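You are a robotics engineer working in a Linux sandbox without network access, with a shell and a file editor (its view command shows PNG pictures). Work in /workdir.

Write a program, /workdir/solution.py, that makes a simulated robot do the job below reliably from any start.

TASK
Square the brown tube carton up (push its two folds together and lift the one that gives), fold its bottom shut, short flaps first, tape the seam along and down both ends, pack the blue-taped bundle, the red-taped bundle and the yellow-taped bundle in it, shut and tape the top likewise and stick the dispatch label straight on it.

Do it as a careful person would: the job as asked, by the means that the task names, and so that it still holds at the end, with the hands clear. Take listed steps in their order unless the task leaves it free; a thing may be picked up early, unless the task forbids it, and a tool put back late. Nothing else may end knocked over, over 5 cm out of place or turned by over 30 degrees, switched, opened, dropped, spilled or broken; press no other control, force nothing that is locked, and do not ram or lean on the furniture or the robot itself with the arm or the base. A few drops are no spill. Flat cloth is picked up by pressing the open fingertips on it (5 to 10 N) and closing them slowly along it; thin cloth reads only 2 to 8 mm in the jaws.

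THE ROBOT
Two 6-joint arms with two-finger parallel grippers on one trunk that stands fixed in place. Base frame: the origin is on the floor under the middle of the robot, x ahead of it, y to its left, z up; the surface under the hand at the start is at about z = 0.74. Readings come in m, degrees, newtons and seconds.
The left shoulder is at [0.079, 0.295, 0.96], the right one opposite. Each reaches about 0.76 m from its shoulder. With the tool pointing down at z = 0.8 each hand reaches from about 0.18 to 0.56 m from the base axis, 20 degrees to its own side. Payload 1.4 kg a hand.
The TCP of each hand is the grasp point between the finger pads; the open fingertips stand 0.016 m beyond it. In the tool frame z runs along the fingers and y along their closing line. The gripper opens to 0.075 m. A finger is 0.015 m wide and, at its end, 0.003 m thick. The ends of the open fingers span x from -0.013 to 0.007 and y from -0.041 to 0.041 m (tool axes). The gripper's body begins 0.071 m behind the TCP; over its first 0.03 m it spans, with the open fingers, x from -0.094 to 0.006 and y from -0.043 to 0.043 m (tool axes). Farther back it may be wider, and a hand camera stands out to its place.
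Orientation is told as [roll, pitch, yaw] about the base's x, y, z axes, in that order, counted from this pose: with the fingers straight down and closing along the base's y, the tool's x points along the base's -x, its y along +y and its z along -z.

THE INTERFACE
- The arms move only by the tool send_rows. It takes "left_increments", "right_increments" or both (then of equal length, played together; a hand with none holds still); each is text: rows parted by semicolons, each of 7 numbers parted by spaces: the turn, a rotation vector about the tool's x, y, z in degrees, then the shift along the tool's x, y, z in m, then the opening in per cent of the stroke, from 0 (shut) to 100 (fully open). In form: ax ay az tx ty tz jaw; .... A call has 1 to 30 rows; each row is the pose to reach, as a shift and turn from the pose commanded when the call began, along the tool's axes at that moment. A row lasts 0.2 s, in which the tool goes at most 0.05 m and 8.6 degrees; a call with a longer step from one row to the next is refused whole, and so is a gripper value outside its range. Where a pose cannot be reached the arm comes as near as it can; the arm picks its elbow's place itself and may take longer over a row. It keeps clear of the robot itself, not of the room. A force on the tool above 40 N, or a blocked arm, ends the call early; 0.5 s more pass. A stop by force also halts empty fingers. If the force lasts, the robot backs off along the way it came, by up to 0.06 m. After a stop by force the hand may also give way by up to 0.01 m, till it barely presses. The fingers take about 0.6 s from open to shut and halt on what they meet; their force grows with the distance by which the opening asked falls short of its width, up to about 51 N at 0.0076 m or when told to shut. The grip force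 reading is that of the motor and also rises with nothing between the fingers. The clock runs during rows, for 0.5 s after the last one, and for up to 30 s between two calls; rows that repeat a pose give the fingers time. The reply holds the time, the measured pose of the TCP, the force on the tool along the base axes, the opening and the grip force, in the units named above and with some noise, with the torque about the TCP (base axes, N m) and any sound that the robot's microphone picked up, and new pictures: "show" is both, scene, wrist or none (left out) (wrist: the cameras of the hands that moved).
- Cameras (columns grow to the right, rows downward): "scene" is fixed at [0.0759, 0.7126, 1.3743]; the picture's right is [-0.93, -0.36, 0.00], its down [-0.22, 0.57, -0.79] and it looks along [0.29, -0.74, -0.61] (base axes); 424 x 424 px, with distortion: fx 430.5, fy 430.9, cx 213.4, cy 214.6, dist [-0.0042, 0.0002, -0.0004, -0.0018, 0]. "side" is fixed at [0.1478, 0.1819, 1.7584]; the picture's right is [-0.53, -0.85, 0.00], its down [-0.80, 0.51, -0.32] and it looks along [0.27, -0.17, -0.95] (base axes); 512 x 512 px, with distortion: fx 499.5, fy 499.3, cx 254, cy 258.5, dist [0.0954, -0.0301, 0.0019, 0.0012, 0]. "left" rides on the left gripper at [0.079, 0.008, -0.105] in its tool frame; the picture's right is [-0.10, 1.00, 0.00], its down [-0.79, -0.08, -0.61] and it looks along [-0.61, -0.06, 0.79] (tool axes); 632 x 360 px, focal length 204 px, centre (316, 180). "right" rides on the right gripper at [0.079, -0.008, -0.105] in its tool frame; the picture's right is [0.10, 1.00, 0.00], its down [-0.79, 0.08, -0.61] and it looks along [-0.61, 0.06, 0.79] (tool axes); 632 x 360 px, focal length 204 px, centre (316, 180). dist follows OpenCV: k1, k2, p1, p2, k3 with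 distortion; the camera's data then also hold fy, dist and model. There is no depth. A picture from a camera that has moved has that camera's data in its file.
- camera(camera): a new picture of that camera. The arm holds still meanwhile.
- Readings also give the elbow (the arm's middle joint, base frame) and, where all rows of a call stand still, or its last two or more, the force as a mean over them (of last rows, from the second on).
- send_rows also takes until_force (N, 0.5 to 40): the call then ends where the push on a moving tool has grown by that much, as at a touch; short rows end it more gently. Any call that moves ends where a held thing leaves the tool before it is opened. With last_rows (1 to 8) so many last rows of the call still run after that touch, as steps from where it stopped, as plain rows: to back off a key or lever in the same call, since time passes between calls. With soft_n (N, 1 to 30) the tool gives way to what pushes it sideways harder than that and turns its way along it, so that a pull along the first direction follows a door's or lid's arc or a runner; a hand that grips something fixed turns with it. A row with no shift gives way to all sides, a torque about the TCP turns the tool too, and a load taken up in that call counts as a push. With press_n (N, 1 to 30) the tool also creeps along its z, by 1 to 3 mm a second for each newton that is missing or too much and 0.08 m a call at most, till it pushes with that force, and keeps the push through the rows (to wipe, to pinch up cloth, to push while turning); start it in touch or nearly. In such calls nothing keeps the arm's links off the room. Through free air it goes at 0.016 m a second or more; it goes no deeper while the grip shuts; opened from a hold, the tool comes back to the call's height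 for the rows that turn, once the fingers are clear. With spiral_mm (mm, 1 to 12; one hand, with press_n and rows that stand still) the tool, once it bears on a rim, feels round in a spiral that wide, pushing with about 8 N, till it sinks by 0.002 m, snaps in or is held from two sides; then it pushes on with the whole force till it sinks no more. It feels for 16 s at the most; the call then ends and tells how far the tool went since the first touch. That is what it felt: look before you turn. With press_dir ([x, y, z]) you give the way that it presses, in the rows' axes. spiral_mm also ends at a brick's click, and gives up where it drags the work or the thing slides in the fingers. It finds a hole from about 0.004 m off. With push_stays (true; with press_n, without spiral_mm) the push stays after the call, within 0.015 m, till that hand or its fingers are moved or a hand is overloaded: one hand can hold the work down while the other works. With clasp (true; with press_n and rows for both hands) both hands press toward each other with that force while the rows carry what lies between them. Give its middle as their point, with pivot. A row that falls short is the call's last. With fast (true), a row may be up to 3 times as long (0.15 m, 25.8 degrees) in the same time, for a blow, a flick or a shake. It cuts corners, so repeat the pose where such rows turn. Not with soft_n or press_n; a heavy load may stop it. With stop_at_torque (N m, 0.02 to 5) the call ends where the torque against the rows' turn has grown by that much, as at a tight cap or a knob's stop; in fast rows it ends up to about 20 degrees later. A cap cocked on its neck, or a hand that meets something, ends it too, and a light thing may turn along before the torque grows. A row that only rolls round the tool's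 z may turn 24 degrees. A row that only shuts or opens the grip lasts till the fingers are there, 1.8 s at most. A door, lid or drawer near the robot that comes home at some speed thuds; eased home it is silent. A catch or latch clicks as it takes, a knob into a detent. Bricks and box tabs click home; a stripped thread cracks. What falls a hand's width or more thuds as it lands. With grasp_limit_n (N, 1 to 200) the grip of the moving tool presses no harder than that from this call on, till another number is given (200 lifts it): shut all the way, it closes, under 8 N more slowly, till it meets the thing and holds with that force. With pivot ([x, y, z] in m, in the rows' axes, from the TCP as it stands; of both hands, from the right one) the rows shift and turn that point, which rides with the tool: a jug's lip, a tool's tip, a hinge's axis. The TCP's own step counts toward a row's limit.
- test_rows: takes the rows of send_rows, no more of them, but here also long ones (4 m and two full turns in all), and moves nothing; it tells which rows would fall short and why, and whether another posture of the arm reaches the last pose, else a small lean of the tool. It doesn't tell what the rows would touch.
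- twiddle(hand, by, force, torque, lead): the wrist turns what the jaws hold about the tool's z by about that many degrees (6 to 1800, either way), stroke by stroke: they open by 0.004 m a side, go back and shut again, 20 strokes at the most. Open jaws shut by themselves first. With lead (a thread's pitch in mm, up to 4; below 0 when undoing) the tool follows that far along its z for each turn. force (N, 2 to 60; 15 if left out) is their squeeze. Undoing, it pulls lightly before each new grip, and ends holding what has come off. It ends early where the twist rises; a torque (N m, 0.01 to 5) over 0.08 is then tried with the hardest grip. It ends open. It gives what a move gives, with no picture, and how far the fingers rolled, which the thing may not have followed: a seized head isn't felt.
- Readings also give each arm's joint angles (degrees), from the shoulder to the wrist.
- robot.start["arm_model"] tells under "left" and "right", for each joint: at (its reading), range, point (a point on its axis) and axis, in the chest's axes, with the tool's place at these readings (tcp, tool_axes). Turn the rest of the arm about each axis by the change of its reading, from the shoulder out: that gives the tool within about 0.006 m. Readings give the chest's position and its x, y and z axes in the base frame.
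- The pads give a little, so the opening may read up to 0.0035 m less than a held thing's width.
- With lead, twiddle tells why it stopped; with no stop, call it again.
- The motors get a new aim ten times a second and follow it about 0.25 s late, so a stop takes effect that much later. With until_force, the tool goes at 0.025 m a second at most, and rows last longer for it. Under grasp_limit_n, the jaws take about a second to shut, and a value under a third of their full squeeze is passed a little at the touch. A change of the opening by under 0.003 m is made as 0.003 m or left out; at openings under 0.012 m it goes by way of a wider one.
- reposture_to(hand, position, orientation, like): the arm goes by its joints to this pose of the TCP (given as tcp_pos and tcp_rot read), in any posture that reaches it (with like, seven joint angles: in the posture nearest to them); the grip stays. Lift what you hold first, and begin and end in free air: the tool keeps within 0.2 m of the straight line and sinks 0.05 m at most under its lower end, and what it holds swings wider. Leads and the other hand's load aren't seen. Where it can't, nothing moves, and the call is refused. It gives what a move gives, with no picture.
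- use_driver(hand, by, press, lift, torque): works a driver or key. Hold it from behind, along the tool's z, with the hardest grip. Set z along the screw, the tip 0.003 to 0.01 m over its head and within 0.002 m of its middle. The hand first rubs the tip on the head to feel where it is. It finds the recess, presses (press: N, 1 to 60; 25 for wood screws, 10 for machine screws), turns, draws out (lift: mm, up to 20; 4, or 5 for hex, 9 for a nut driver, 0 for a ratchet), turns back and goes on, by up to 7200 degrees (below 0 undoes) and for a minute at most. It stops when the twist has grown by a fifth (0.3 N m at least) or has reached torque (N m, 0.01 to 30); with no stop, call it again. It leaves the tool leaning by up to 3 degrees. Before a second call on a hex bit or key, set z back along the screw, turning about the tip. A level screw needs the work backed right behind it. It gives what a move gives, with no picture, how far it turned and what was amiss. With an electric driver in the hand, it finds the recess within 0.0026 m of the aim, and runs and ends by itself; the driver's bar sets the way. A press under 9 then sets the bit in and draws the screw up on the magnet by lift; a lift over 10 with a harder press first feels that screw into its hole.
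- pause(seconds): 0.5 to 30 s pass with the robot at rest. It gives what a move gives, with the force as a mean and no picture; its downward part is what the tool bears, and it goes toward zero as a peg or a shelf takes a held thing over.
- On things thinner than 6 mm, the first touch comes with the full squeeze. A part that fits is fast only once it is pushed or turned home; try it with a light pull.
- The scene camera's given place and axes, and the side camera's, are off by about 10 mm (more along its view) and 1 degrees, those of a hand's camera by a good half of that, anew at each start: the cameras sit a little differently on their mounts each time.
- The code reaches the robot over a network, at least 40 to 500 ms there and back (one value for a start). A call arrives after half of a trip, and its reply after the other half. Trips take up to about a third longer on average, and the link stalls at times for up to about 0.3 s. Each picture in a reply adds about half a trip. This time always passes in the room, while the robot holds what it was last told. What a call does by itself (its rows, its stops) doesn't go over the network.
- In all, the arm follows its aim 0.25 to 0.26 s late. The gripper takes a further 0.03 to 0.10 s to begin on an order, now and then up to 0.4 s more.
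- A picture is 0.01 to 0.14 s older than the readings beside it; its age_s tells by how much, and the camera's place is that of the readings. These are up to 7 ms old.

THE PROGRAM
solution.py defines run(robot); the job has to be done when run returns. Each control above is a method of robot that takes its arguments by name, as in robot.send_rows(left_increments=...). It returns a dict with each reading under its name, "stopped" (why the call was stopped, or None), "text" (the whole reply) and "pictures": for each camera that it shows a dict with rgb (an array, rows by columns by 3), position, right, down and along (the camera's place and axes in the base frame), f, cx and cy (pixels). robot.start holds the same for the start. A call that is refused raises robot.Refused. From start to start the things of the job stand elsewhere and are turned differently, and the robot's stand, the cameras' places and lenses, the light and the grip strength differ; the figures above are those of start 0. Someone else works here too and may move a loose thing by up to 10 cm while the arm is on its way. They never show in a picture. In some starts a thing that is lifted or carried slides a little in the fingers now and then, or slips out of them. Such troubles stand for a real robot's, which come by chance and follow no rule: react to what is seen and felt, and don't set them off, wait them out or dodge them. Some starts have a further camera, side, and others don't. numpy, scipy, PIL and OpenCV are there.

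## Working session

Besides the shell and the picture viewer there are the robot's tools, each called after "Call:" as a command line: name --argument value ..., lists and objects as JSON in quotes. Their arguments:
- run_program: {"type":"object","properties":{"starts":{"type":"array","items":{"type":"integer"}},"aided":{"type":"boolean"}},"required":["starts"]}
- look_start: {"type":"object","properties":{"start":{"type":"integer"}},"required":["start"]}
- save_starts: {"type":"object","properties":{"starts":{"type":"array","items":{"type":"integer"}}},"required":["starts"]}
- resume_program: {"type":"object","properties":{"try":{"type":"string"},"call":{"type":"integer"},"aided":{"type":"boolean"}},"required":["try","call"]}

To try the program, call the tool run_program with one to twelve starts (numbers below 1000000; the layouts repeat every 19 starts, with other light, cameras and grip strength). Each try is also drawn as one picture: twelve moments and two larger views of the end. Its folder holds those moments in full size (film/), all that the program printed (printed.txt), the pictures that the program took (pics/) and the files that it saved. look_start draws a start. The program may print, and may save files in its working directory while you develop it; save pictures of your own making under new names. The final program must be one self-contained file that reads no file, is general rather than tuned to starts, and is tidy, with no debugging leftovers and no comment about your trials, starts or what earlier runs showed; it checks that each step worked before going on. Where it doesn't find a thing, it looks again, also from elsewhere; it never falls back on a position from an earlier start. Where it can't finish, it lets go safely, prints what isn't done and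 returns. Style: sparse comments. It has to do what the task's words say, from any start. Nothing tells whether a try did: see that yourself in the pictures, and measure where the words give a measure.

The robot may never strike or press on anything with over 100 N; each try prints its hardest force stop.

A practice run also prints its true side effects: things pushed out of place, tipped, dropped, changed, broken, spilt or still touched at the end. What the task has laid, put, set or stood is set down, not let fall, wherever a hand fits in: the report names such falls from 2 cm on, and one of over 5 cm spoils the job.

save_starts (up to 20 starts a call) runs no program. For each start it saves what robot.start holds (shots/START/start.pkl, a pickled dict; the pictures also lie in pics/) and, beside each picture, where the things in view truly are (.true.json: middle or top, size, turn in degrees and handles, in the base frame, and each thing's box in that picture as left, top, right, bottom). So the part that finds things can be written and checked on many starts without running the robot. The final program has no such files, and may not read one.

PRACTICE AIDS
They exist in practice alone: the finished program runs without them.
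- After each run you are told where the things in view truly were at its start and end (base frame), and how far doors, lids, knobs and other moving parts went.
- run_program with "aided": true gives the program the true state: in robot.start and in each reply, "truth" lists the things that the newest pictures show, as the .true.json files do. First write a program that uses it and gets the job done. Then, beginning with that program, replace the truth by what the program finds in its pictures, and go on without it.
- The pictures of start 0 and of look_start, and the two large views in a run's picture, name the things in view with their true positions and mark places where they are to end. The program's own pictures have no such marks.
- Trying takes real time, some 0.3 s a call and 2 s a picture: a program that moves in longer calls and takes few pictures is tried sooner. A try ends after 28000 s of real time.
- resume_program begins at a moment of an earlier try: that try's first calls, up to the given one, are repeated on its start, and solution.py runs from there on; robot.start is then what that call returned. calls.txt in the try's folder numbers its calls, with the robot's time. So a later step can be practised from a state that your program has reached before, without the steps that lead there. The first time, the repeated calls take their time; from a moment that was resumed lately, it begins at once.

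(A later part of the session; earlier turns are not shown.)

```bash
cd /workdir; cat src/50_things.py src/65_planning.py | head -c 29500
```

```text
# ---------------------------------------------------------------- the things

CARD = 0.0036
LENGTH, WIDTH, DEPTH = 0.24, 0.16, 0.101
HALF = ((LENGTH + CARD) / 2, (WIDTH + CARD) / 2)
SPAN = (WIDTH / 2, LENGTH / 2) * 2
FLAP, SLOT = 0.08, 0.004

# The carton's x points to the robot's left or toward the robot, so the flaps are the left, near, right and far one.
OPEN, TRAPPED, FOLDED, SHUT = (0, 0, 0, 0), (85, 0, 85, 40), (85, 42, 85, 42), (90, 90, 90, 90)
FLAP_STAGES = (OPEN, (0, 0, 50, 0), (50, 0, 50, 0), TRAPPED, FOLDED, SHUT)


class Carton:
    """Stands at a spot, its lower end open or sealed. The frame is in the middle of the upper mouth, x along the seam.

    Sides count round from +x, so 0 and 2 are the short ones."""

    def __init__(self, at, corner=90.0, flaps=OPEN, sealed=False):
        self.at, self.corner, self.flaps, self.sealed = at, corner, tuple(flaps), sealed
        self.height = DEPTH + 0.001 + (CARD if sealed else FLAP)
        self.frame = self.mouth()

    def mouth(self):
        return self.at.along(z=self.height)

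    def but(self, **changes):
        return type(self)(**{"at": self.at, "corner": self.corner, "flaps": self.flaps, "sealed": self.sealed, **changes})

    def reversed(self):
        return self.but(at=self.at.turned(rz(180)), flaps=self.flaps[2:] + self.flaps[:2])

    def wall(self, k):
        """The middle of a wall's upper edge: x outward, y along the edge."""
        slant = vec(cos(self.corner), sin(self.corner), 0)
        middle, facing = (vec(LENGTH / 2, 0, 0), self.corner - 90) if k % 2 == 0 else (WIDTH / 2 * slant, 90)
        return self.frame @ (Pose(R=rz(180 * (k // 2))) @ Pose(middle, rz(facing)).along(CARD / 2))

    def flap(self, k, angle):
        """A flap's axes: x out of its outer face, z from its hinge to its edge."""
        return self.wall(k).along(z=-CARD * (k % 2 == 0)).turned(ry(-np.asarray(angle)))

    def shapes(self):
        solids = []
        for k, half in enumerate(SPAN):
            lower = self.wall(k).along(z=-DEPTH + CARD * (k % 2 == 0)).turned(rx(180) @ ry(-90 * self.sealed))
            solids.append(slab(self.wall(k), (-CARD / 2, -half, -DEPTH), (CARD / 2, half, 0)))
            solids += [slab(pose, (-CARD / 2, SLOT - half, 0), (CARD / 2, half - SLOT, FLAP)) for pose in (self.flap(k, self.flaps[k]), lower)]
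        return [("card", solids)]

    def walls(self):
        return [Box(self.wall(k), (-CARD / 2, -half, -self.height), (CARD / 2, half, 0)) for k, half in enumerate(SPAN)]

    def leaf(self, k, angle=None):
        flap = self.flap(k, self.flaps[k] if angle is None else angle)
        return Box(flap, (-CARD / 2, SLOT - SPAN[k], 0), (CARD / 2, SPAN[k] - SLOT, FLAP))

    def boxes(self):
        return self.walls() + [self.leaf(k) for k in range(4)]

    def bulk(self, above=0.0):
        return Box(self.frame, (-HALF[0] - CARD / 2, -HALF[1] - CARD / 2, -self.height), (HALF[0] + CARD / 2, HALF[1] + CARD / 2, above))


class Lying(Carton):
    """On a long wall, with the spot under the middle of it: x toward the fold that rises, y away from the mouth."""

    def mouth(self):
        return self.at @ Pose(vec(WIDTH / 2 * cos(self.corner), -DEPTH / 2, CARD + WIDTH / 2 * sin(self.corner)), rx(90))


def row(colour, z, xs, ys, weight=1.0):
    return [(colour, x, y, z, weight) for x in np.atleast_1d(xs) for y in np.atleast_1d(ys)]


def ring(colour, z, x, y, radius, count):
    return [(colour, x + radius * cos(a), y + radius * sin(a), z, 1.0) for a in np.arange(count) * 360 / count]


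FLAT = SimpleNamespace(
    name="carton", yaws=np.arange(-165, -14, 3), least=0.45,
    probes=row("card", 0.008, np.linspace(-0.105, 0.265, 7), (-0.112, 0, 0.112)) + row("card", 0.008, (-0.105, 0.265), (-0.055, 0.055))
    + row("card", 0.008, np.linspace(-0.1, 0.26, 6), (-0.15, 0.15), -1) + row("card", 0.008, (-0.14, 0.3), (-0.1, -0.03, 0.03, 0.1), -1),
    shapes=lambda at: Lying(at, 2).shapes(),
    boxes=lambda at: [Box(at, (-0.124, -0.131, 0), (0.284, 0.131, 0.013))])

BAND, BUNDLE_HALF = 0.062, vec(0.11, 0.019, 0.0175)


def bundle(colour):
    return SimpleNamespace(
        name=colour + " bundle", colour=colour, yaws=np.arange(-90, 90, 5), least=0.45, share=0.25,
        hand="left", jaw=80, squeeze=25, widths=(0.029, 0.047), weight=4.0,
        balls=np.array([(x, 0, BUNDLE_HALF[2], 0.02) for x in np.linspace(-0.095, 0.095, 7)]),
        probes=row(colour, 0.025, (-BAND - 0.005, -BAND + 0.005, BAND - 0.005, BAND + 0.005), (-0.006, 0.006))
        + row(colour, 0.025, (-0.1, -0.02, 0.02, 0.1), 0, -1),
        shapes=lambda at: [(colour, [drum(at @ Pose((x, 0, 0.017), ry(90)), 0.019, -0.012, 0.012, 12) for x in (-BAND, BAND)])],
        boxes=lambda at: [Box(at.along(z=BUNDLE_HALF[2]), -BUNDLE_HALF, BUNDLE_HALF)])


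BUNDLES = [bundle(colour) for colour in ("blue", "red", "yellow")]

# The tape gun lies on its side, its nose toward +x.
ROLL, ROLLER, GUN_MIDDLE = vec(0.034, 0.01, 0), vec(0.145, -0.046, 0), 0.029
GUN = SimpleNamespace(
    name="tape gun", yaws=np.arange(-180, 180, 5), least=0.4, share=0.55,
    hand="right", jaw=70, squeeze=200, widths=(0.017, 0.026), weight=4.9,
    balls=np.array([(x, -0.017, GUN_MIDDLE, 0.02) for x in (-0.138, -0.105)] + [(0.1, -0.025, GUN_MIDDLE, 0.031), (0.14, -0.043, GUN_MIDDLE, 0.028)]
                   + [(0.028 + 0.03 * cos(a), 0.007 + 0.03 * sin(a), GUN_MIDDLE, 0.03) for a in range(0, 360, 72)]),
    probes=ring("orange", 0.053, *ROLL[:2], 0.045, 8) + ring("blue", 0.053, *ROLL[:2], 0.024, 4)
    + row("blue", 0.035, np.linspace(-0.14, -0.05, 6), -0.017) + row("blue", 0.035, (-0.12, -0.07), (-0.055, 0.02), -1),
    shapes=lambda at: [("orange", [drum(at.along(*ROLL), 0.053, 0.004, 0.052)]),
                       ("blue", [drum(at.along(*ROLL), 0.036, 0.051, 0.052)]),
                       ("blue", [slab(at, (-0.1535, -0.027, 0.014), (-0.028, -0.007, 0.044))])],
    boxes=lambda at: [Box(at, (-0.155, -0.03, 0), (-0.03, -0.004, 0.048)), Box(at, (-0.035, -0.055, 0), (0.09, 0.064, 0.058)),
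                      Box(at, (0.09, -0.063, 0), (0.157, -0.01, 0.056))])

# The label lies on its feeder and overhangs it toward -x.
LABEL_HALF, LABEL_HEIGHT = (0.057, 0.038), 0.0752
LABEL = SimpleNamespace(
    name="label", yaws=np.arange(-60, 91, 5), least=0.35, share=0.55,
    probes=row("white", LABEL_HEIGHT, (-0.048, -0.015, 0.015, 0.048), (-0.03, 0.03))
    + row("white", LABEL_HEIGHT, (-0.04, 0, 0.04), (-0.05, 0.05), -1) + row("white", LABEL_HEIGHT, (-0.07, 0.07), (-0.02, 0.02), -1),
    shapes=lambda at: [("white", [slab(at, (-LABEL_HALF[0], -LABEL_HALF[1], LABEL_HEIGHT), (*LABEL_HALF, LABEL_HEIGHT + 0.0001))])],
    boxes=lambda at: [Box(at, (-0.036, -0.06, 0), (0.086, 0.06, 0.076)), Box(at, (-0.057, -0.038, 0.072), (0, 0.038, 0.078))])

# The leaflet leans back toward +x from the middle of its foot.
LEANING = 27.0
LEAFLET = SimpleNamespace(
    name="leaflet", yaws=np.arange(-30, 76, 3), least=0.3,
    probes=[probe for z in (0.02, 0.12, 0.24) for x in [z * sin(LEANING) / cos(LEANING)] for probe in
            row("white", z, x, np.linspace(-0.195, 0.195, 7)) + row("white", z, x, (-0.235, 0.235), -1)]
    + row("white", 0.02, -0.035, np.linspace(-0.195, 0.195, 7), -1),
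    shapes=lambda at: [("white", [slab(at.turned(ry(LEANING)), (0, -0.21, 0), (0.0001, 0.21, 0.297))])],
    boxes=lambda at: [Box(at.turned(ry(LEANING)), (0, -0.21, -0.05), (0.25, 0.21, 0.297))])


# ---------------------------------------------------------------- planning

EITHER = (-1, 0, 1, 0)


def plan(**ranges):
    """Marks a method that works a motion out, and rates its ease, for values within these ranges."""
    def mark(method):
        method.ranges = ranges
        return method
    return mark


def sign(value):
    return np.where(value < 0, -1.0, 1.0)


class Planner(Eyes):
    def __init__(self, robot):
        super().__init__(robot)
        self.grips, self.homes = {}, {}

    def best(self, method, *given, **ranges):
        return self.suited(method, *given, search(lambda c: [method(*given, c).ease], effort=2, **{**method.ranges, **ranges}))

    def suited(self, method, *given):
        motion = method(*given)
        motion.c, motion.ease = given[-1], np.min(motion.ease)
        return motion

    def best_spot(self, uses, **ranges):
        """The spot that suits all its uses, each a planning method with its arguments. Gives the spot and its ease.

        Each spot tries several variants of each use; those that did well at good spots are bred on."""
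        rng, stock, variants = np.random.default_rng(3), {}, 8

        def score(c):
            eases, fittest = [], []
            for k, (method, *given) in enumerate(uses(spot(*[np.repeat(v, variants) for v in (c.x, c.y, c.yaw)]))):
                low, wished, high, _, named = spans(method.ranges)
                size = (len(c.x) * variants, len(low))
                parents = rng.choice(stock.get(k, [wished]), size[0]) + rng.normal(size=size) * (high - low) * rng.choice((0, 0.04, 0.12), size)
                trials = np.where(rng.random(size) < (0.08 if stock else 0.7), rng.uniform(low, high, size), np.clip(parents, low, high))
                ease = method(*given, named(trials.T)).ease.reshape(-1, variants)
                eases.append(ease.max(1))
                fittest.append(trials.reshape(*ease.shape, -1)[np.arange(len(ease)), ease.argmax(1)])
            good = np.argsort(-np.minimum(eases, 15).sum(0))[:len(c.x) // 4]
            stock.update({k: trials[good] for k, trials in enumerate(fittest)})
            return eases

        c = search(score, effort=2, **ranges)
        return spot(c.x, c.y, c.yaw), c.ease

    def room(self, box, without=()):
        """The ease for a thing that fills this box."""
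        points = box.points((7, 5, 3))
        gaps = [np.minimum(other.distance(points).min(-1), box.distance(other.points()).min(-1)) for other in self.obstacles("carton", *without)]
        return least(*[8 + 1000 * gap for gap in gaps])

    def support(self, box):
        """How far inside the edge of table and bench a box stands."""
        cells = np.round((box.points((5, 3, 1)) - PLAN[0, 0]) / CELL).astype(int)
        return least(1000 * self.footing[tuple(np.clip(cells[..., k], 0, PLAN.shape[k] - 1) for k in range(2))].min(-1))

    # ------------------------------------------------------------ keeping track of things

    def place(self, carton):
        self.carton = carton
        self.boxes["carton"] = carton.boxes()

    def fit(self, guess, views, doubt, reaches):
        def carton(v):
            return guess.but(at=spot(*v[:3]), corner=v[3], flaps=v[4:])

        values = np.array([*guess.at.p[:2], guess.at.yaw, guess.corner, *guess.flaps])
        fit = adjust(lambda v: carton(v).shapes(), values, np.multiply((0.01, 0.01, 3, 3, 4, 4, 4, 4), doubt), views, reaches)
        fit.carton = carton(fit.values)
        return fit

    def inspect(self, hands, doubt=1):
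        """Corrects the carton's place and shape from where the cameras are now. Tells whether they show it about as expected."""
        fit = self.fit(self.carton, self.shoot(*hands, *self.fixed), doubt, (20, 10, 5, 3))
        if fit.share > 0.6:
            self.place(fit.carton)
        return fit.share > 0.6

    def review(self, hands, *others):
        """Sees what has become of the carton: what was expected, or else one of the others."""
        if not self.inspect(hands, 2):
            self.locate(self.carton, *others)

    def locate(self, *guesses):
        """Looks for the carton with the hands clear, wherever near its guessed places it may be."""
        guesses, views = guesses or [self.carton], []
        for attempt in range(3):
            for hand in HANDS:
                target = guesses[0].frame @ vec(0, 0, -DEPTH / 2)
                if self.peer(hand, target, slope=(20, 55 - 12 * attempt, 80), distance=(0.25, 0.36, 0.6), avoid=self.wary(0.06)):
                    views += self.shoot(hand)
            views += self.shoot(*self.fixed)
            fits = [self.fit(guess, views, 3, (24, 12, 6, 3)) for guess in guesses]
            if max(fit.share for fit in fits) < 0.75:
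                shifts = np.arange(-0.15, 0.16, 0.03)
                trials = [guess.but(at=guess.at.moved(x, y).turned(rz(turn)))
                          for guess in guesses for x in shifts for y in shifts for turn in (-40, -20, 0, 20, 40)]
                trials.sort(key=lambda trial: -overlap(views, *trial.shapes()[0]))
                fits += [self.fit(trial, views, 4, (30, 20, 12, 6, 3)) for trial in trials[:5]]
            fit = max(fits, key=lambda fit: fit.share * fit.matched)
            if fit.share > 0.65:
                return self.place(fit.carton)
        raise Trouble("the carton cannot be made out")

    def wary(self, margin):
        points = np.vstack([box.points() for box in self.boxes["carton"]])
        return [Box(Pose(), points.min(0) - margin, points.max(0) + margin)]

    def check(self, thing, *hands):
        """Corrects a thing's place from where the cameras are now; if it has gone, finds it anew and says so."""
        at, views = self.at[thing.name], self.shoot(*hands, *self.fixed)
        fit = adjust(lambda v: thing.shapes(spot(*v)), (*at.p[:2], at.yaw), (0.008, 0.008, 3), views, (14, 7, 4, 3))
        if fit.share > thing.share and fit.matched > 15:
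            self.note(thing, fit.values)
            return at.gap(self.at[thing.name])[0] < 0.015
        self.look_for(thing)
        return False

    def look_for(self, thing):
        near, views = self.at[thing.name].p, []
        for hand in sorted(HANDS, key=lambda hand: norm(ROOT[hand] - near)) * 2:
            if self.peer(hand, near, slope=(35, 50 if views else 70, 89), distance=(0.22, 0.33, 0.6), avoid=[LOW_DOWN]):
                views += self.shoot(hand, *self.fixed)
                place = self.spy(thing, views, near)
                if place is not None:
                    return self.note(thing, place)
        for more in self.sweep():
            views += more
            place = self.spy(thing, views)
            if place is not None:
                return self.note(thing, place)
        raise Trouble("the %s is nowhere to be seen" % thing.name)

    # ------------------------------------------------------------ getting there and away

    def rest(self, *hands):
        for hand in hands or HANDS:
            if self.aimed(hand).gap(REST[hand])[0] > 0.01:
                self.go(hand, REST[hand])

    def stand_by(self, motion):
        """Takes the hands to where a motion begins, and a hand that it does not use out of the way."""
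        if motion.ease < -7:
            raise Trouble("there is no room for the arms")
        for hand in set(HANDS) - set(motion.ready):
            self.rest(hand)
        for hand, (pose, jaw) in motion.ready.items():
            jaw = self.jaw[hand] if self.load[hand][0] else jaw
            self.grip(hand, jaw)
            if self.stance(hand, pose, jaw, self.held[hand]).apart(self.stance(OTHER[hand])) < min(motion.ease, 30) - 2:
                self.rest(OTHER[hand])
            self.go(hand, pose)

    def prepare(self, method, *given, **ranges):
        """Plans a motion at the carton, goes to its beginning, and suits it to what is seen from there."""
        motion = self.best(method, self.carton, *given, **ranges)
        self.stand_by(motion)
        expected = self.carton
        if not self.inspect(motion.ready) or expected.at.gap(self.carton.at)[0] > 0.02:
            raise Trouble("the carton is not where it was")
        return self.suited(method, self.carton, *given, motion.c)

    def withdraw(self):
        """Lets go of the carton and draws the hands back from whatever they touch."""
        for hand in HANDS:
            self.told[hand] = self.reading(hand)
            self.anchor(hand)
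            if min(self.stance(hand).gap(box) for box in [TABLE_TOP, *self.obstacles("trunk")]) > 20:
                continue
            if 0.001 < self.width(hand) < 0.008:
                self.grip(hand, 40)
            tool, other = self.tool(hand), self.stance(OTHER[hand])
            away = lambda c: tool.along(z=-c.back).moved(z=c.up)

            def score(c):
                arm = self.stance(hand, away(c), self.jaw[hand], self.held[hand])
                return [self.ease(arm, beside=other, avoid=[TABLE_TOP, *self.boxes.get("carton", ())])]

            try:
                self.move(0.06, **{hand: away(search(score, back=(0, 0.05, 0.09), up=(0, 0.02, 0.12)))})
            except Trouble:
                pass

    # ------------------------------------------------------------ carrying things

    def holds(self, thing):
        return self.width(thing.hand) > thing.widths[0]

    def grasp(self, thing, method, *given, **ranges):
        """Closes the fingers on a thing on the table."""
        hand = thing.hand
        for _ in range(5):
            motion = self.best(method, self.at[thing.name], *given, **ranges)
            self.stand_by(motion)
            if not self.check(thing, hand):
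                continue
            self.homes.setdefault(thing.name, self.at[thing.name])
            pose = self.at[thing.name] @ motion.grip
            self.move(0.08, **{hand: [pose.moved(z=0.04), pose.moved(z=0.01)]})
            self.exact(0.002, **{hand: pose})
            if self.tool(hand).gap(pose)[0] < 0.006:
                self.grip(hand, 0, thing.squeeze)
            if self.holds(thing) and self.width(hand) < thing.widths[1]:
                self.grips[thing.name] = motion.grip
                self.hold(hand, motion.grip, thing.balls, thing.weight)
                del self.boxes[thing.name]
                return motion
            self.grip(hand, thing.jaw)
            self.move(0.1, **{hand: pose.moved(z=0.06)})
            self.look_for(thing)
        raise Trouble("the %s cannot be taken hold of" % thing.name)

    def lift(self, thing, method, *given, **ranges):
        grip = self.grasp(thing, method, *given, **ranges).grip
        self.move(0.06, **{thing.hand: (self.at[thing.name] @ grip).moved(z=0.025)})
        self.check_grip(thing, thing.hand)

    def views_of_load(self, hand, *cameras):
        balls, self.held[hand] = self.held[hand], NOTHING
        views = self.shoot(*cameras, *self.fixed)
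        self.held[hand] = balls
        return views

    def check_grip(self, thing, *hands):
        """Sees how a carried thing has slid between the pads. A little is allowed for; after more it has to be taken anew."""
        views, tool, meant = self.views_of_load(thing.hand, *hands), self.tool(thing.hand), self.grips[thing.name]
        if not self.holds(thing):
            raise Trouble("the %s has slipped out" % thing.name)
        fits = [adjust(lambda v: thing.shapes(tool @ nudge(v) @ meant.inv()), (0, 0, down, 0, tilt, 0), (0.006, 0.002, 0.005, 1.5, 4, 1), views, (24, 12, 6, 3))
                for down, tilt in ((0, 0), (0.012, 0), (0.026, 0), (0, -12), (0, 12))]
        fit = max(fits, key=lambda fit: fit.share * (1.15 if fit is fits[0] else 1))
        if fit.share > 0.4 and fit.matched > 15:
            self.grips[thing.name] = meant @ nudge(fit.values * (1, 0, 1, 0, 1, 0)).inv()
            self.hold(thing.hand, self.grips[thing.name], thing.balls, thing.weight)
            if norm(fit.values[:3]) > 0.012 or abs(fit.values[4]) > 7:
                raise Trouble("the %s has slid in the fingers" % thing.name)
        return fit

    def set_down(self, thing, pose, jaw):
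        """Lowers a thing from just above its place, and lets go."""
        self.move(0.05, **{thing.hand: pose.moved(z=0.006)})
        self.hold(thing.hand)
        self.move(0.05, **{thing.hand: pose})
        self.grip(thing.hand, jaw)
        del self.grips[thing.name]

    def lay(self, thing, goal):
        pose = goal @ self.grips[thing.name]
        if self.aimed(thing.hand).gap(pose)[0] > 0.035:
            self.go(thing.hand, pose.moved(z=0.03))
        self.set_down(thing, pose, thing.jaw)
        self.note(thing, (*goal.p[:2], goal.yaw))
        self.move(0.1, **{thing.hand: pose.moved(z=0.06)})
        self.check(thing, thing.hand)

    def free_hands(self):
        """Lays a carried thing back where it was, or finds it where it has fallen."""
        lost = {}
        for thing in (GUN, *BUNDLES):
            if thing.name in self.grips and not self.holds(thing):
                lost[thing.name] = self.tool(thing.hand) @ self.grips.pop(thing.name).inv()
                self.note(thing, (*lost[thing.name].p[:2], lost[thing.name].yaw))
                self.hold(thing.hand)
        self.withdraw()
        for thing in (GUN, *BUNDLES):
            if thing.name in self.grips:
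                self.lay(thing, self.at[thing.name])
            elif thing.name in lost:
                self.look_for(thing)

    def guesses(self):
        carton = self.carton
        if isinstance(carton, Lying):
            return [carton] + [carton.but(corner=corner) for corner in (88, 45, 20, 4) if not carton.sealed]
        return [carton] + [carton.but(flaps=flaps) for flaps in FLAP_STAGES]

    def persist(self, done, attempt, tries=5):
        """Repeats an attempt, looking afresh after any trouble, until the result is there."""
        failure = None
        for left in range(tries, -1, -1):
            try:
                if failure:
                    self.free_hands()
                    self.locate(*self.guesses())
                if done():
                    return
                if left:
                    failure = None
                    attempt()
            except (Trouble, self.robot.Refused) as trouble:
                failure = trouble
        raise Trouble(failure or "several attempts have failed")
```

```bash
cd /workdir; cat src/70_opening.py | head -c 29500
```

```text
# ---------------------------------------------------------------- clearing the table

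WORK_PLACE = vec(0.38, -0.08, TABLE)


class Clearing(Planner):
    @plan(facing=EITHER, lean=(-10, 0, 55, 12))
    def taking(self, at, bundle, c):
        grip = with_point(TIP, vec(0, 0, 0.011), aim(90 * (1 - sign(c.facing)), c.lean))
        path = (at @ grip).moved(z=column(0.07, 0))
        ease = self.ease(self.stance("left", path, bundle.jaw), without=[bundle.name], avoid=self.boxes["carton"])
        return SimpleNamespace(ease=ease + 6, grip=grip, ready={"left": (path.listed()[0], bundle.jaw)})

    def parking(self, at, bundle, grip):
        """How well a place suits a bundle: for the hand, among the other things, and for being away from the work."""
        box, upright = bundle.boxes(at)[0], with_point(TIP, vec(0, 0, 0.011), aim(90 * (1 - sign(grip.R[1, 1]))))
        hands = [self.ease(self.stance("left", (at @ g).moved(z=column(0.07, 0)), bundle.jaw), without=[bundle.name]) for g in (grip, upright)]
        points = box.points((7, 2, 1))
        remote = np.minimum(norm(points - WORK_PLACE) - 0.53, FLAT.boxes(self.carton.at)[0].distance(points) - 0.16).min(-1)
        return 2 * least(*hands), 2 * least(self.room(box, [bundle.name]) - 30, self.support(box) - 15), 400 * np.minimum(remote, 0)

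    def parking_place(self, bundle, grip):
        """A better place for a bundle, or None."""
        c = search(lambda c: self.parking(spot(c.x, c.y, c.yaw), bundle, grip), 12, 2,
                   x=(0.2, 0.42, 0.6, 2), y=(0.1, 0.7, 0.75, 2), yaw=(-180, 0, 180, 0))
        goal = spot(c.x, c.y, c.yaw)
        (hand, _, remote), (*fits, better) = self.parking(self.at[bundle.name], bundle, grip), self.parking(goal, bundle, grip)
        return goal if min(fits) > 0 and (better > remote + 10 or hand < 20) else None

    def park(self, bundle):
        motion = self.best(self.taking, self.at[bundle.name], bundle)
        goal = self.parking_place(bundle, motion.grip)
        if goal:
            self.lift(bundle, self.taking, bundle, facing=motion.c.facing)
            self.lay(bundle, goal)

    def clear_table(self):
        self.place(Lying(self.at["carton"], 2))
        waiting = sorted(BUNDLES, key=lambda bundle: norm(self.at[bundle.name].p - self.carton.at.p))

        def park_next():
            self.park(waiting[-1])
            waiting.pop()

        self.persist(lambda: not waiting, park_next, 8)


# ---------------------------------------------------------------- squaring the carton up

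FOLD, HINGE, FLAP_EDGE = vec(-0.123, 0, 0.002), vec(0.12, 0, 0.003), 0.1305


def toward(at, x=0.0, y=0.0, z=0.0):
    return act(at.R, vec(x, y, z))


def on_wall(at, angle, radius, out=0.0, along=0.0):
    """A place on the rising wall of the lying carton."""
    return at @ (HINGE + vec(radius * cos(angle) + out * sin(angle), along, radius * sin(angle) - out * cos(angle)))


def pinch(flap, along, radius, facing, lean):
    return with_point(TIP, flap @ vec(0, along, radius), flap.R @ aim(90 * facing, lean))


class Opening(Clearing):
    slid, cracked, pin_height = False, False, 0.0055

    @plan(left_along=(-0.04, 0, 0.04, 1), left_yaw=(-60, 45, 150, 1), left_lean=(0, 15, 45),
          right_along=(-0.04, 0, 0.04, 1), right_yaw=(30, 135, 240, 1), right_lean=(0, 15, 45))
    def sliding(self, carton, goal, c):
        at = carton.at.blend(goal, column(0, 0.25, 0.5, 0.75, 1))
        grips = {"left": with_point(TIP, vec(-0.085, c.left_along, 0.008), aim(c.left_yaw, c.left_lean)),
                 "right": with_point(TIP, vec(0.105, c.right_along, 0.011), aim(c.right_yaw, c.right_lean))}
        ease = least(self.ease(*[self.stance(hand, at @ grips[hand]) for hand in HANDS]), 15 + self.room(FLAT.boxes(carton.at.blend(goal, column(0.25, 0.5, 0.75)))[0]))
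        return SimpleNamespace(ease=ease, tips={hand: at @ grips[hand] for hand in HANDS},
                               ready={hand: ((carton.at @ grips[hand]).moved(z=0.04), 0) for hand in HANDS})

    def slide(self, goal):
        """Both hands press on the flat carton and draw it along."""
        m, self.slid, self.cracked = self.prepare(self.sliding, goal), True, False
        ends = {hand: m.tips[hand].listed() for hand in HANDS}
        self.move(0.05, **{hand: [ends[hand][0].moved(z=0.005), pushing(hand, ends[hand][0], -4 * UP)] for hand in HANDS})
        drag = {hand: 2.2 * unit(ends[hand][-1].p - ends[hand][0].p) for hand in HANDS}
        self.move(0.05, 15, **{hand: pushing(hand, m.tips[hand], drag[hand] - 4 * UP) for hand in HANDS})
        self.move(0.06, **{hand: [ends[hand][-1], ends[hand][-1].moved(z=0.05)] for hand in HANDS})
        self.place(self.carton.but(at=goal))
        self.review(HANDS)

    @plan(end=EITHER, pin_at=(-0.07, 0.005, 0.01), pin_turn=(-36, 0, 36, 3), pin_tilt=(7, 9, 10), camera=EITHER, swing=(-30, 0, 30), lean=(36, 44, 54))
    def cracking(self, carton, c):
        at, end, camera = carton.at, sign(c.end), sign(c.camera)
        R = at.R @ rx(-end * c.pin_tilt) @ aim(90 * end + c.pin_turn)
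        pin = with_point(vec(0.007, 0, 0.016), at @ vec(c.pin_at, end * FLAP_EDGE, 0), R)
        out = toward(at, y=end)
        finger = TIP - vec(0, camera * 0.2 * STROKE, 0)
        R = at.R @ aim(180 + c.swing, c.lean, 90 * camera)
        angles = column(1, 3, 6, 10, 15, 20, 25, 30)
        lift = with_point(finger, on_wall(at, angles, 0.148, along=end * 0.103) - 0.002 * UP, R)
        inward = np.minimum(angles, 4)
        force = toward(at, -inward * cos(angles) - 2 * sin(angles), 0, 2 * cos(angles) - inward * sin(angles))
        beside = with_point(finger, on_wall(at, column(0, 0, 15, 30), column(0.195, 0.14, 0.14, 0.14), along=end * 0.103), R)
        risen = carton.but(corner=30)
        left = self.stance("left", Pose(pin.p + out * column(0.015, -0.012, -0.012, -0.012)[..., None], pin.R))
        ease = least(self.ease(left, self.stance("right", beside, 40)), self.ease(left, touch=risen.boxes()) + 8,
                     self.room(Box(at, (-0.124, -0.131, 0), (0.284, 0.131, 0.1))), 15 + self.support(Box(at, (-0.12, -0.07, 0), (0.12, 0.07, 0))))
        start = with_point(finger, at @ vec(0.295, end * 0.103, 0.001), R)
        return SimpleNamespace(ease=ease, pin=pin, out=out, lift=lift, force=force, finger=finger, start=start,
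                               ready={"left": (Pose(pin.p + 0.012 * out + 0.035 * UP, pin.R), 0), "right": (start.moved(z=0.03), 40)})

    def crack(self):
        """The left fingertip pins the rim of the lower flap, which stands out a little, while the right lifts the fold."""
        m = self.prepare(self.cracking)
        outside = Pose(m.pin.p + 0.01 * m.out, m.pin.R)
        higher = self.feel_table(left=outside, right=m.start)
        level, near = outside.moved(z=higher["left"] + self.pin_height), vec(0.004, 0.004, 0.0012)
        self.exact(near, left=level, right=m.start.moved(z=higher["right"] + 0.0035))
        for inward in (0.007, 0.013, 0.019):
            self.exact(near, left=Pose(level.p - inward * m.out, level.R))
        pinned = Pose(self.tool("left").p - 0.003 * UP, m.pin.R)
        pushed = m.out * min(0.0, (pinned.p - m.pin.p) @ m.out + 0.004)
        self.move(0.04, left=pushing("left", pinned.moved(z=-0.002), -3 * UP - 0.3 * m.out))
        rim = self.tool("left").p[2] - outside.p[2] - higher["left"]
        self.pin_height += -0.0015 if rim > 0.005 else 0.0008
        if rim > 0.005:
            self.move(0.05, left=[pinned, m.ready["left"][0]])
            raise Trouble("the fingertip has missed the flap's rim")
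        self.move(0.05, left=pushing("left", pinned, -11 * UP - 0.5 * m.out))
        for inward in (0.012, 0.024):
            self.exact(near, right=m.start.moved(*pushed + toward(self.carton.at, -inward, 0, higher["right"] + 0.0025)))
        self.move(0.03, right=pushing("right", m.lift.moved(*pushed + higher["right"] * UP), m.force, m.finger))
        self.move(0.05, left=[pinned, Pose(pinned.p + 0.015 * m.out + 0.012 * UP, pinned.R), m.ready["left"][0].moved(z=0.03)])
        at = self.carton.at.moved(*pushed)
        away = toward(at, 1)
        top = self.tool("right")
        self.move(0.05, right=[Pose(top.p + 0.03 * away - 0.035 * UP, top.R), m.start.moved(z=0.012), m.start.moved(z=0.05)])
        self.place(self.carton.but(at=at, corner=6))
        self.cracked = True
        self.review(HANDS)

    @plan(left_tilt=(-25, 0, 25), left_camera=EITHER, right_tilt=(-25, 0, 25), right_camera=EITHER, lean=(8, 15, 28))
    def squaring(self, carton, c):
        at = carton.at

        def left(angle, out=0.0):
            R = at.R @ rx(c.left_tilt) @ aim(0, np.interp(angle, (50, 100), (31, 58)), 90 * sign(c.left_camera))
            return with_point(TIP, at @ (FOLD - vec(out, 0, 0)), R)

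        R = at.R @ rx(c.right_tilt) @ aim(180, c.lean, 90 * sign(c.right_camera))

        def right(angle, out=0.0):
            low, high = on_wall(at, angle, WIDTH) + toward(at, 0.004, 0, -0.01), on_wall(at, angle, 0.146, 0.006)
            return with_point(TIP, low + np.clip((np.asarray(angle)[..., None] - 80) / 15, 0, 1) * (high - low) + toward(at, out), R)

        def top(angle, inward=0.03):
            return with_point(TIP, on_wall(at, angle, WIDTH) + toward(at, -inward, 0, 0.005), R)

        angles, outs = column(5, 30, 60, 90, 115), column(0.02, 0, 0, 0, 0)
        ease = least(self.ease(self.stance("left", left(angles, outs)), self.stance("right", right(angles, outs))),
                     self.ease(self.stance("left", left(115, 0.07).moved(z=0.01))), self.ease(self.stance("right", top(135))),
                     self.room(Box(at, (-0.124, -0.131, 0), (0.28, 0.131, 0.1))), self.room(Box(at, (-0.24, -0.131, 0.05), (0.2, 0.131, 0.167))))
        angle = np.maximum(carton.corner, 5)
        return SimpleNamespace(ease=ease, left=left, right=right, top=top,
                               ready={"left": (left(angle, 0.018).moved(z=0.03), 0), "right": (right(angle, 0.02).moved(z=0.03), 0)})

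    def square(self):
        """The hands push the two folds together while the right one rises; bent well past square, the tube stays so."""
        m = self.prepare(self.squaring)
        at, first = self.carton.at, max(self.carton.corner, 5)
        self.exact(0.002, left=m.left(first, 0.006).moved(z=0.006), right=m.right(first, 0.008))
        self.move(0.05, left=pushing("left", m.left(first, 0.006), -6 * UP))
        at = at.along(-0.006)
        m = self.squaring(self.carton.but(at=at), m.c)
        angles = column(first, first, *np.arange(first, 90, 5), 90, 95, 100, 105, 110, 115, 118)
        push = np.interp(angles, (15, 20, 30, 35, 45, 50, 70, 80, 90, 95), (12, 8, 8, 6, 6, 4, 4, 3, 3, 1.5))
        push[:2] *= column(0.25, 0.65)
        right = m.right(angles)
        line = unit(at @ FOLD - right @ TIP) * push[..., None]
        line = np.where(angles[..., None] > 90, toward(at, -push, 0, -np.interp(angles, (95, 115), (0, 1.5))), line + 0.5 * UP)
        backing = -line * vec(0.8, 0.8, 0) - UP * np.interp(angles, (30, 80), (6, 2))[..., None]
        lefts, rights = pushing("left", m.left(angles), backing).listed(), pushing("right", right, line).listed()
        half, self.cracked = max(3, int((angles < 48).sum())), False
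        self.move(0.04, left=lefts[:half], right=rights[:half])
        between = (self.tool("right") @ TIP - self.tool("left") @ TIP) - (right.listed()[half - 1] @ TIP - at @ FOLD)
        if between @ toward(at, 1) > 0.025:
            self.move(0.05, left=[*lefts[half - 1::-1], m.ready["left"][0]], right=[*rights[half - 1::-1], m.right(first, 0.03), m.right(first, 0.03).moved(z=0.03)])
            raise Trouble("the tube has stayed flat")
        self.move(0.04, left=lefts[half:], right=rights[half:])
        self.move(0.04, right=[pushing("right", m.top(118, -0.006).moved(z=0.012), toward(at, -1)), m.top(118, 0.01).moved(z=0.012),
                               pushing("right", m.top(116, 0.03), -4 * UP)])
        self.move(0.1, left=m.left(115, 0.09).moved(z=0.01))
        self.place(self.carton.but(at=at, corner=135))
        self.rest("left")
        down = column(4, 4, 4, 4, 5, 5, 2.5, 2, 1.5, 0)
        angles = column(120, 125, 130, 135, 135, 135, 125, 115, 105, 95)
        self.move(0.05, right=[pushing("right", m.top(angles), toward(at, 0, 0, -down)), m.top(95).moved(z=0.05)])
        self.place(self.carton.but(corner=88))
        self.review(HANDS, *self.guesses())

    def open_up(self):
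        carton = self.carton
        if carton.corner > 15 or self.cracked:
            return self.square()

        def uses(at):
            there = carton.but(at=at)
            return [(self.cracking, there), (self.squaring, there), (self.grasping, there.but(corner=88), "right")]

        ease = min(self.best(*use).ease for use in uses(carton.at))
        if ease < (3 if self.slid else 12):
            x, y, yaw = *carton.at.p[:2], carton.at.yaw
            goal, better = self.best_spot(lambda at: uses(at) + [(self.sliding, carton, at)],
                                          x=(0.25, x, 0.6), y=(-0.25, y, 0.35), yaw=(yaw - 50, yaw, yaw + 50))
            if better > ease + 5:
                return self.slide(goal)
        self.crack()

    def square_up(self):
        self.persist(lambda: self.carton.corner > 68, self.open_up, 12)

    # ------------------------------------------------------------ standing it up

    def upper_pinch(self, carton, bend, c):
        return pinch(carton.flap(1, -bend), c.along, FLAP - 0.035, sign(c.facing), c.lean)

    @plan(facing=EITHER, lean=(-20, 25, 70, 2), along=(-0.06, 0, 0.06, 2), bend=(5, 15, 25))
    def grasping(self, carton, hand, c):
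        first = self.upper_pinch(carton, c.bend, c)
        arm = self.stance(hand, first.along(z=column(-0.05, 0)), 70)
        ease = least(self.ease(arm, touch=[carton.leaf(1, -c.bend)]), 8 + self.ease(arm, avoid=[carton.leaf(k) for k in (0, 2, 3)]))
        return SimpleNamespace(ease=ease, first=first)

    @plan(**grasping.ranges, last=(70, 85, 90))
    def standing(self, carton, hand, goal, c):
        goal = goal.turned(rz(180.0 * (np.abs(wrap(goal.yaw - carton.at.yaw - 30)) > 90)))
        grasp = self.grasping(carton, hand, c)
        grip, half = carton.frame.inv() @ self.upper_pinch(carton, 0, c), CARD + WIDTH / 2 * sin(carton.corner)
        foot, end = (carton.frame @ Pose((0, -half, -carton.height), rx(-90))), goal.along(y=-half)

        def tilted(foot, tilt):
            return foot @ Pose(R=rx(90 - tilt)) @ Pose((0, half, carton.height))

        share = column(*np.linspace(0, 1, 7))
        frames = tilted(foot.blend(end, share).moved(z=0.03), c.bend + share * (c.last - 5 - c.bend))
        tilts = c.last - 10 + column(0, 0.5, 1) * (100 - c.last)
        hinge = carton.frame.inv() @ carton.flap(1, 0)
        landing = tilted(end, tilts) @ hinge.turned(ry(-(tilts - np.minimum(tilts, c.last)))) @ (hinge.inv() @ grip)
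        final = tilted(end, 90) @ hinge.turned(ry(c.last - 90)) @ (hinge.inv() @ grip)
        bulk = Box(frames, (-0.13, -half, -carton.height), (0.13, half, FLAP))
        ease = least(grasp.ease, self.ease(self.stance(hand, frames @ grip)), self.ease(self.stance(hand, landing)), self.room(bulk),
                     25 + self.support(Carton(goal).bulk()), self.ease(self.stance(hand, final.along(z=-0.05), 50)))
        return SimpleNamespace(ease=ease, first=grasp.first, carry=frames @ grip, landing=landing, final=final,
                               ready={hand: (grasp.first.along(z=-0.055), 70)})

    def stand(self, hand, goal):
        """Pinches the upper flap, swings the carton upright just clear of the table, and sets it down."""
        m = self.prepare(self.standing, hand, goal)
        lying = self.carton
        self.move(0.05, **{hand: m.first.moved(z=-0.012)})
        self.move(0.05, jaw={hand: 0}, **{hand: [m.first] * 3})
        if not 0.001 < self.width(hand) < 0.006:
            self.grip(hand, 60)
            raise Trouble("the flap is not in the fingers")
        upright = Carton(goal, min(lying.corner, 90), OPEN, lying.sealed)
        try:
            self.move(0.08, 25, **{hand: pushing(hand, m.carry, UP)})
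            self.move(0.05, **{hand: m.landing})
            self.grip(hand, 50)
            self.move(0.06, **{hand: m.final.along(z=-0.05)})
        except Trouble:
            self.withdraw()
        self.place(upright)
        self.review([hand], lying)
```

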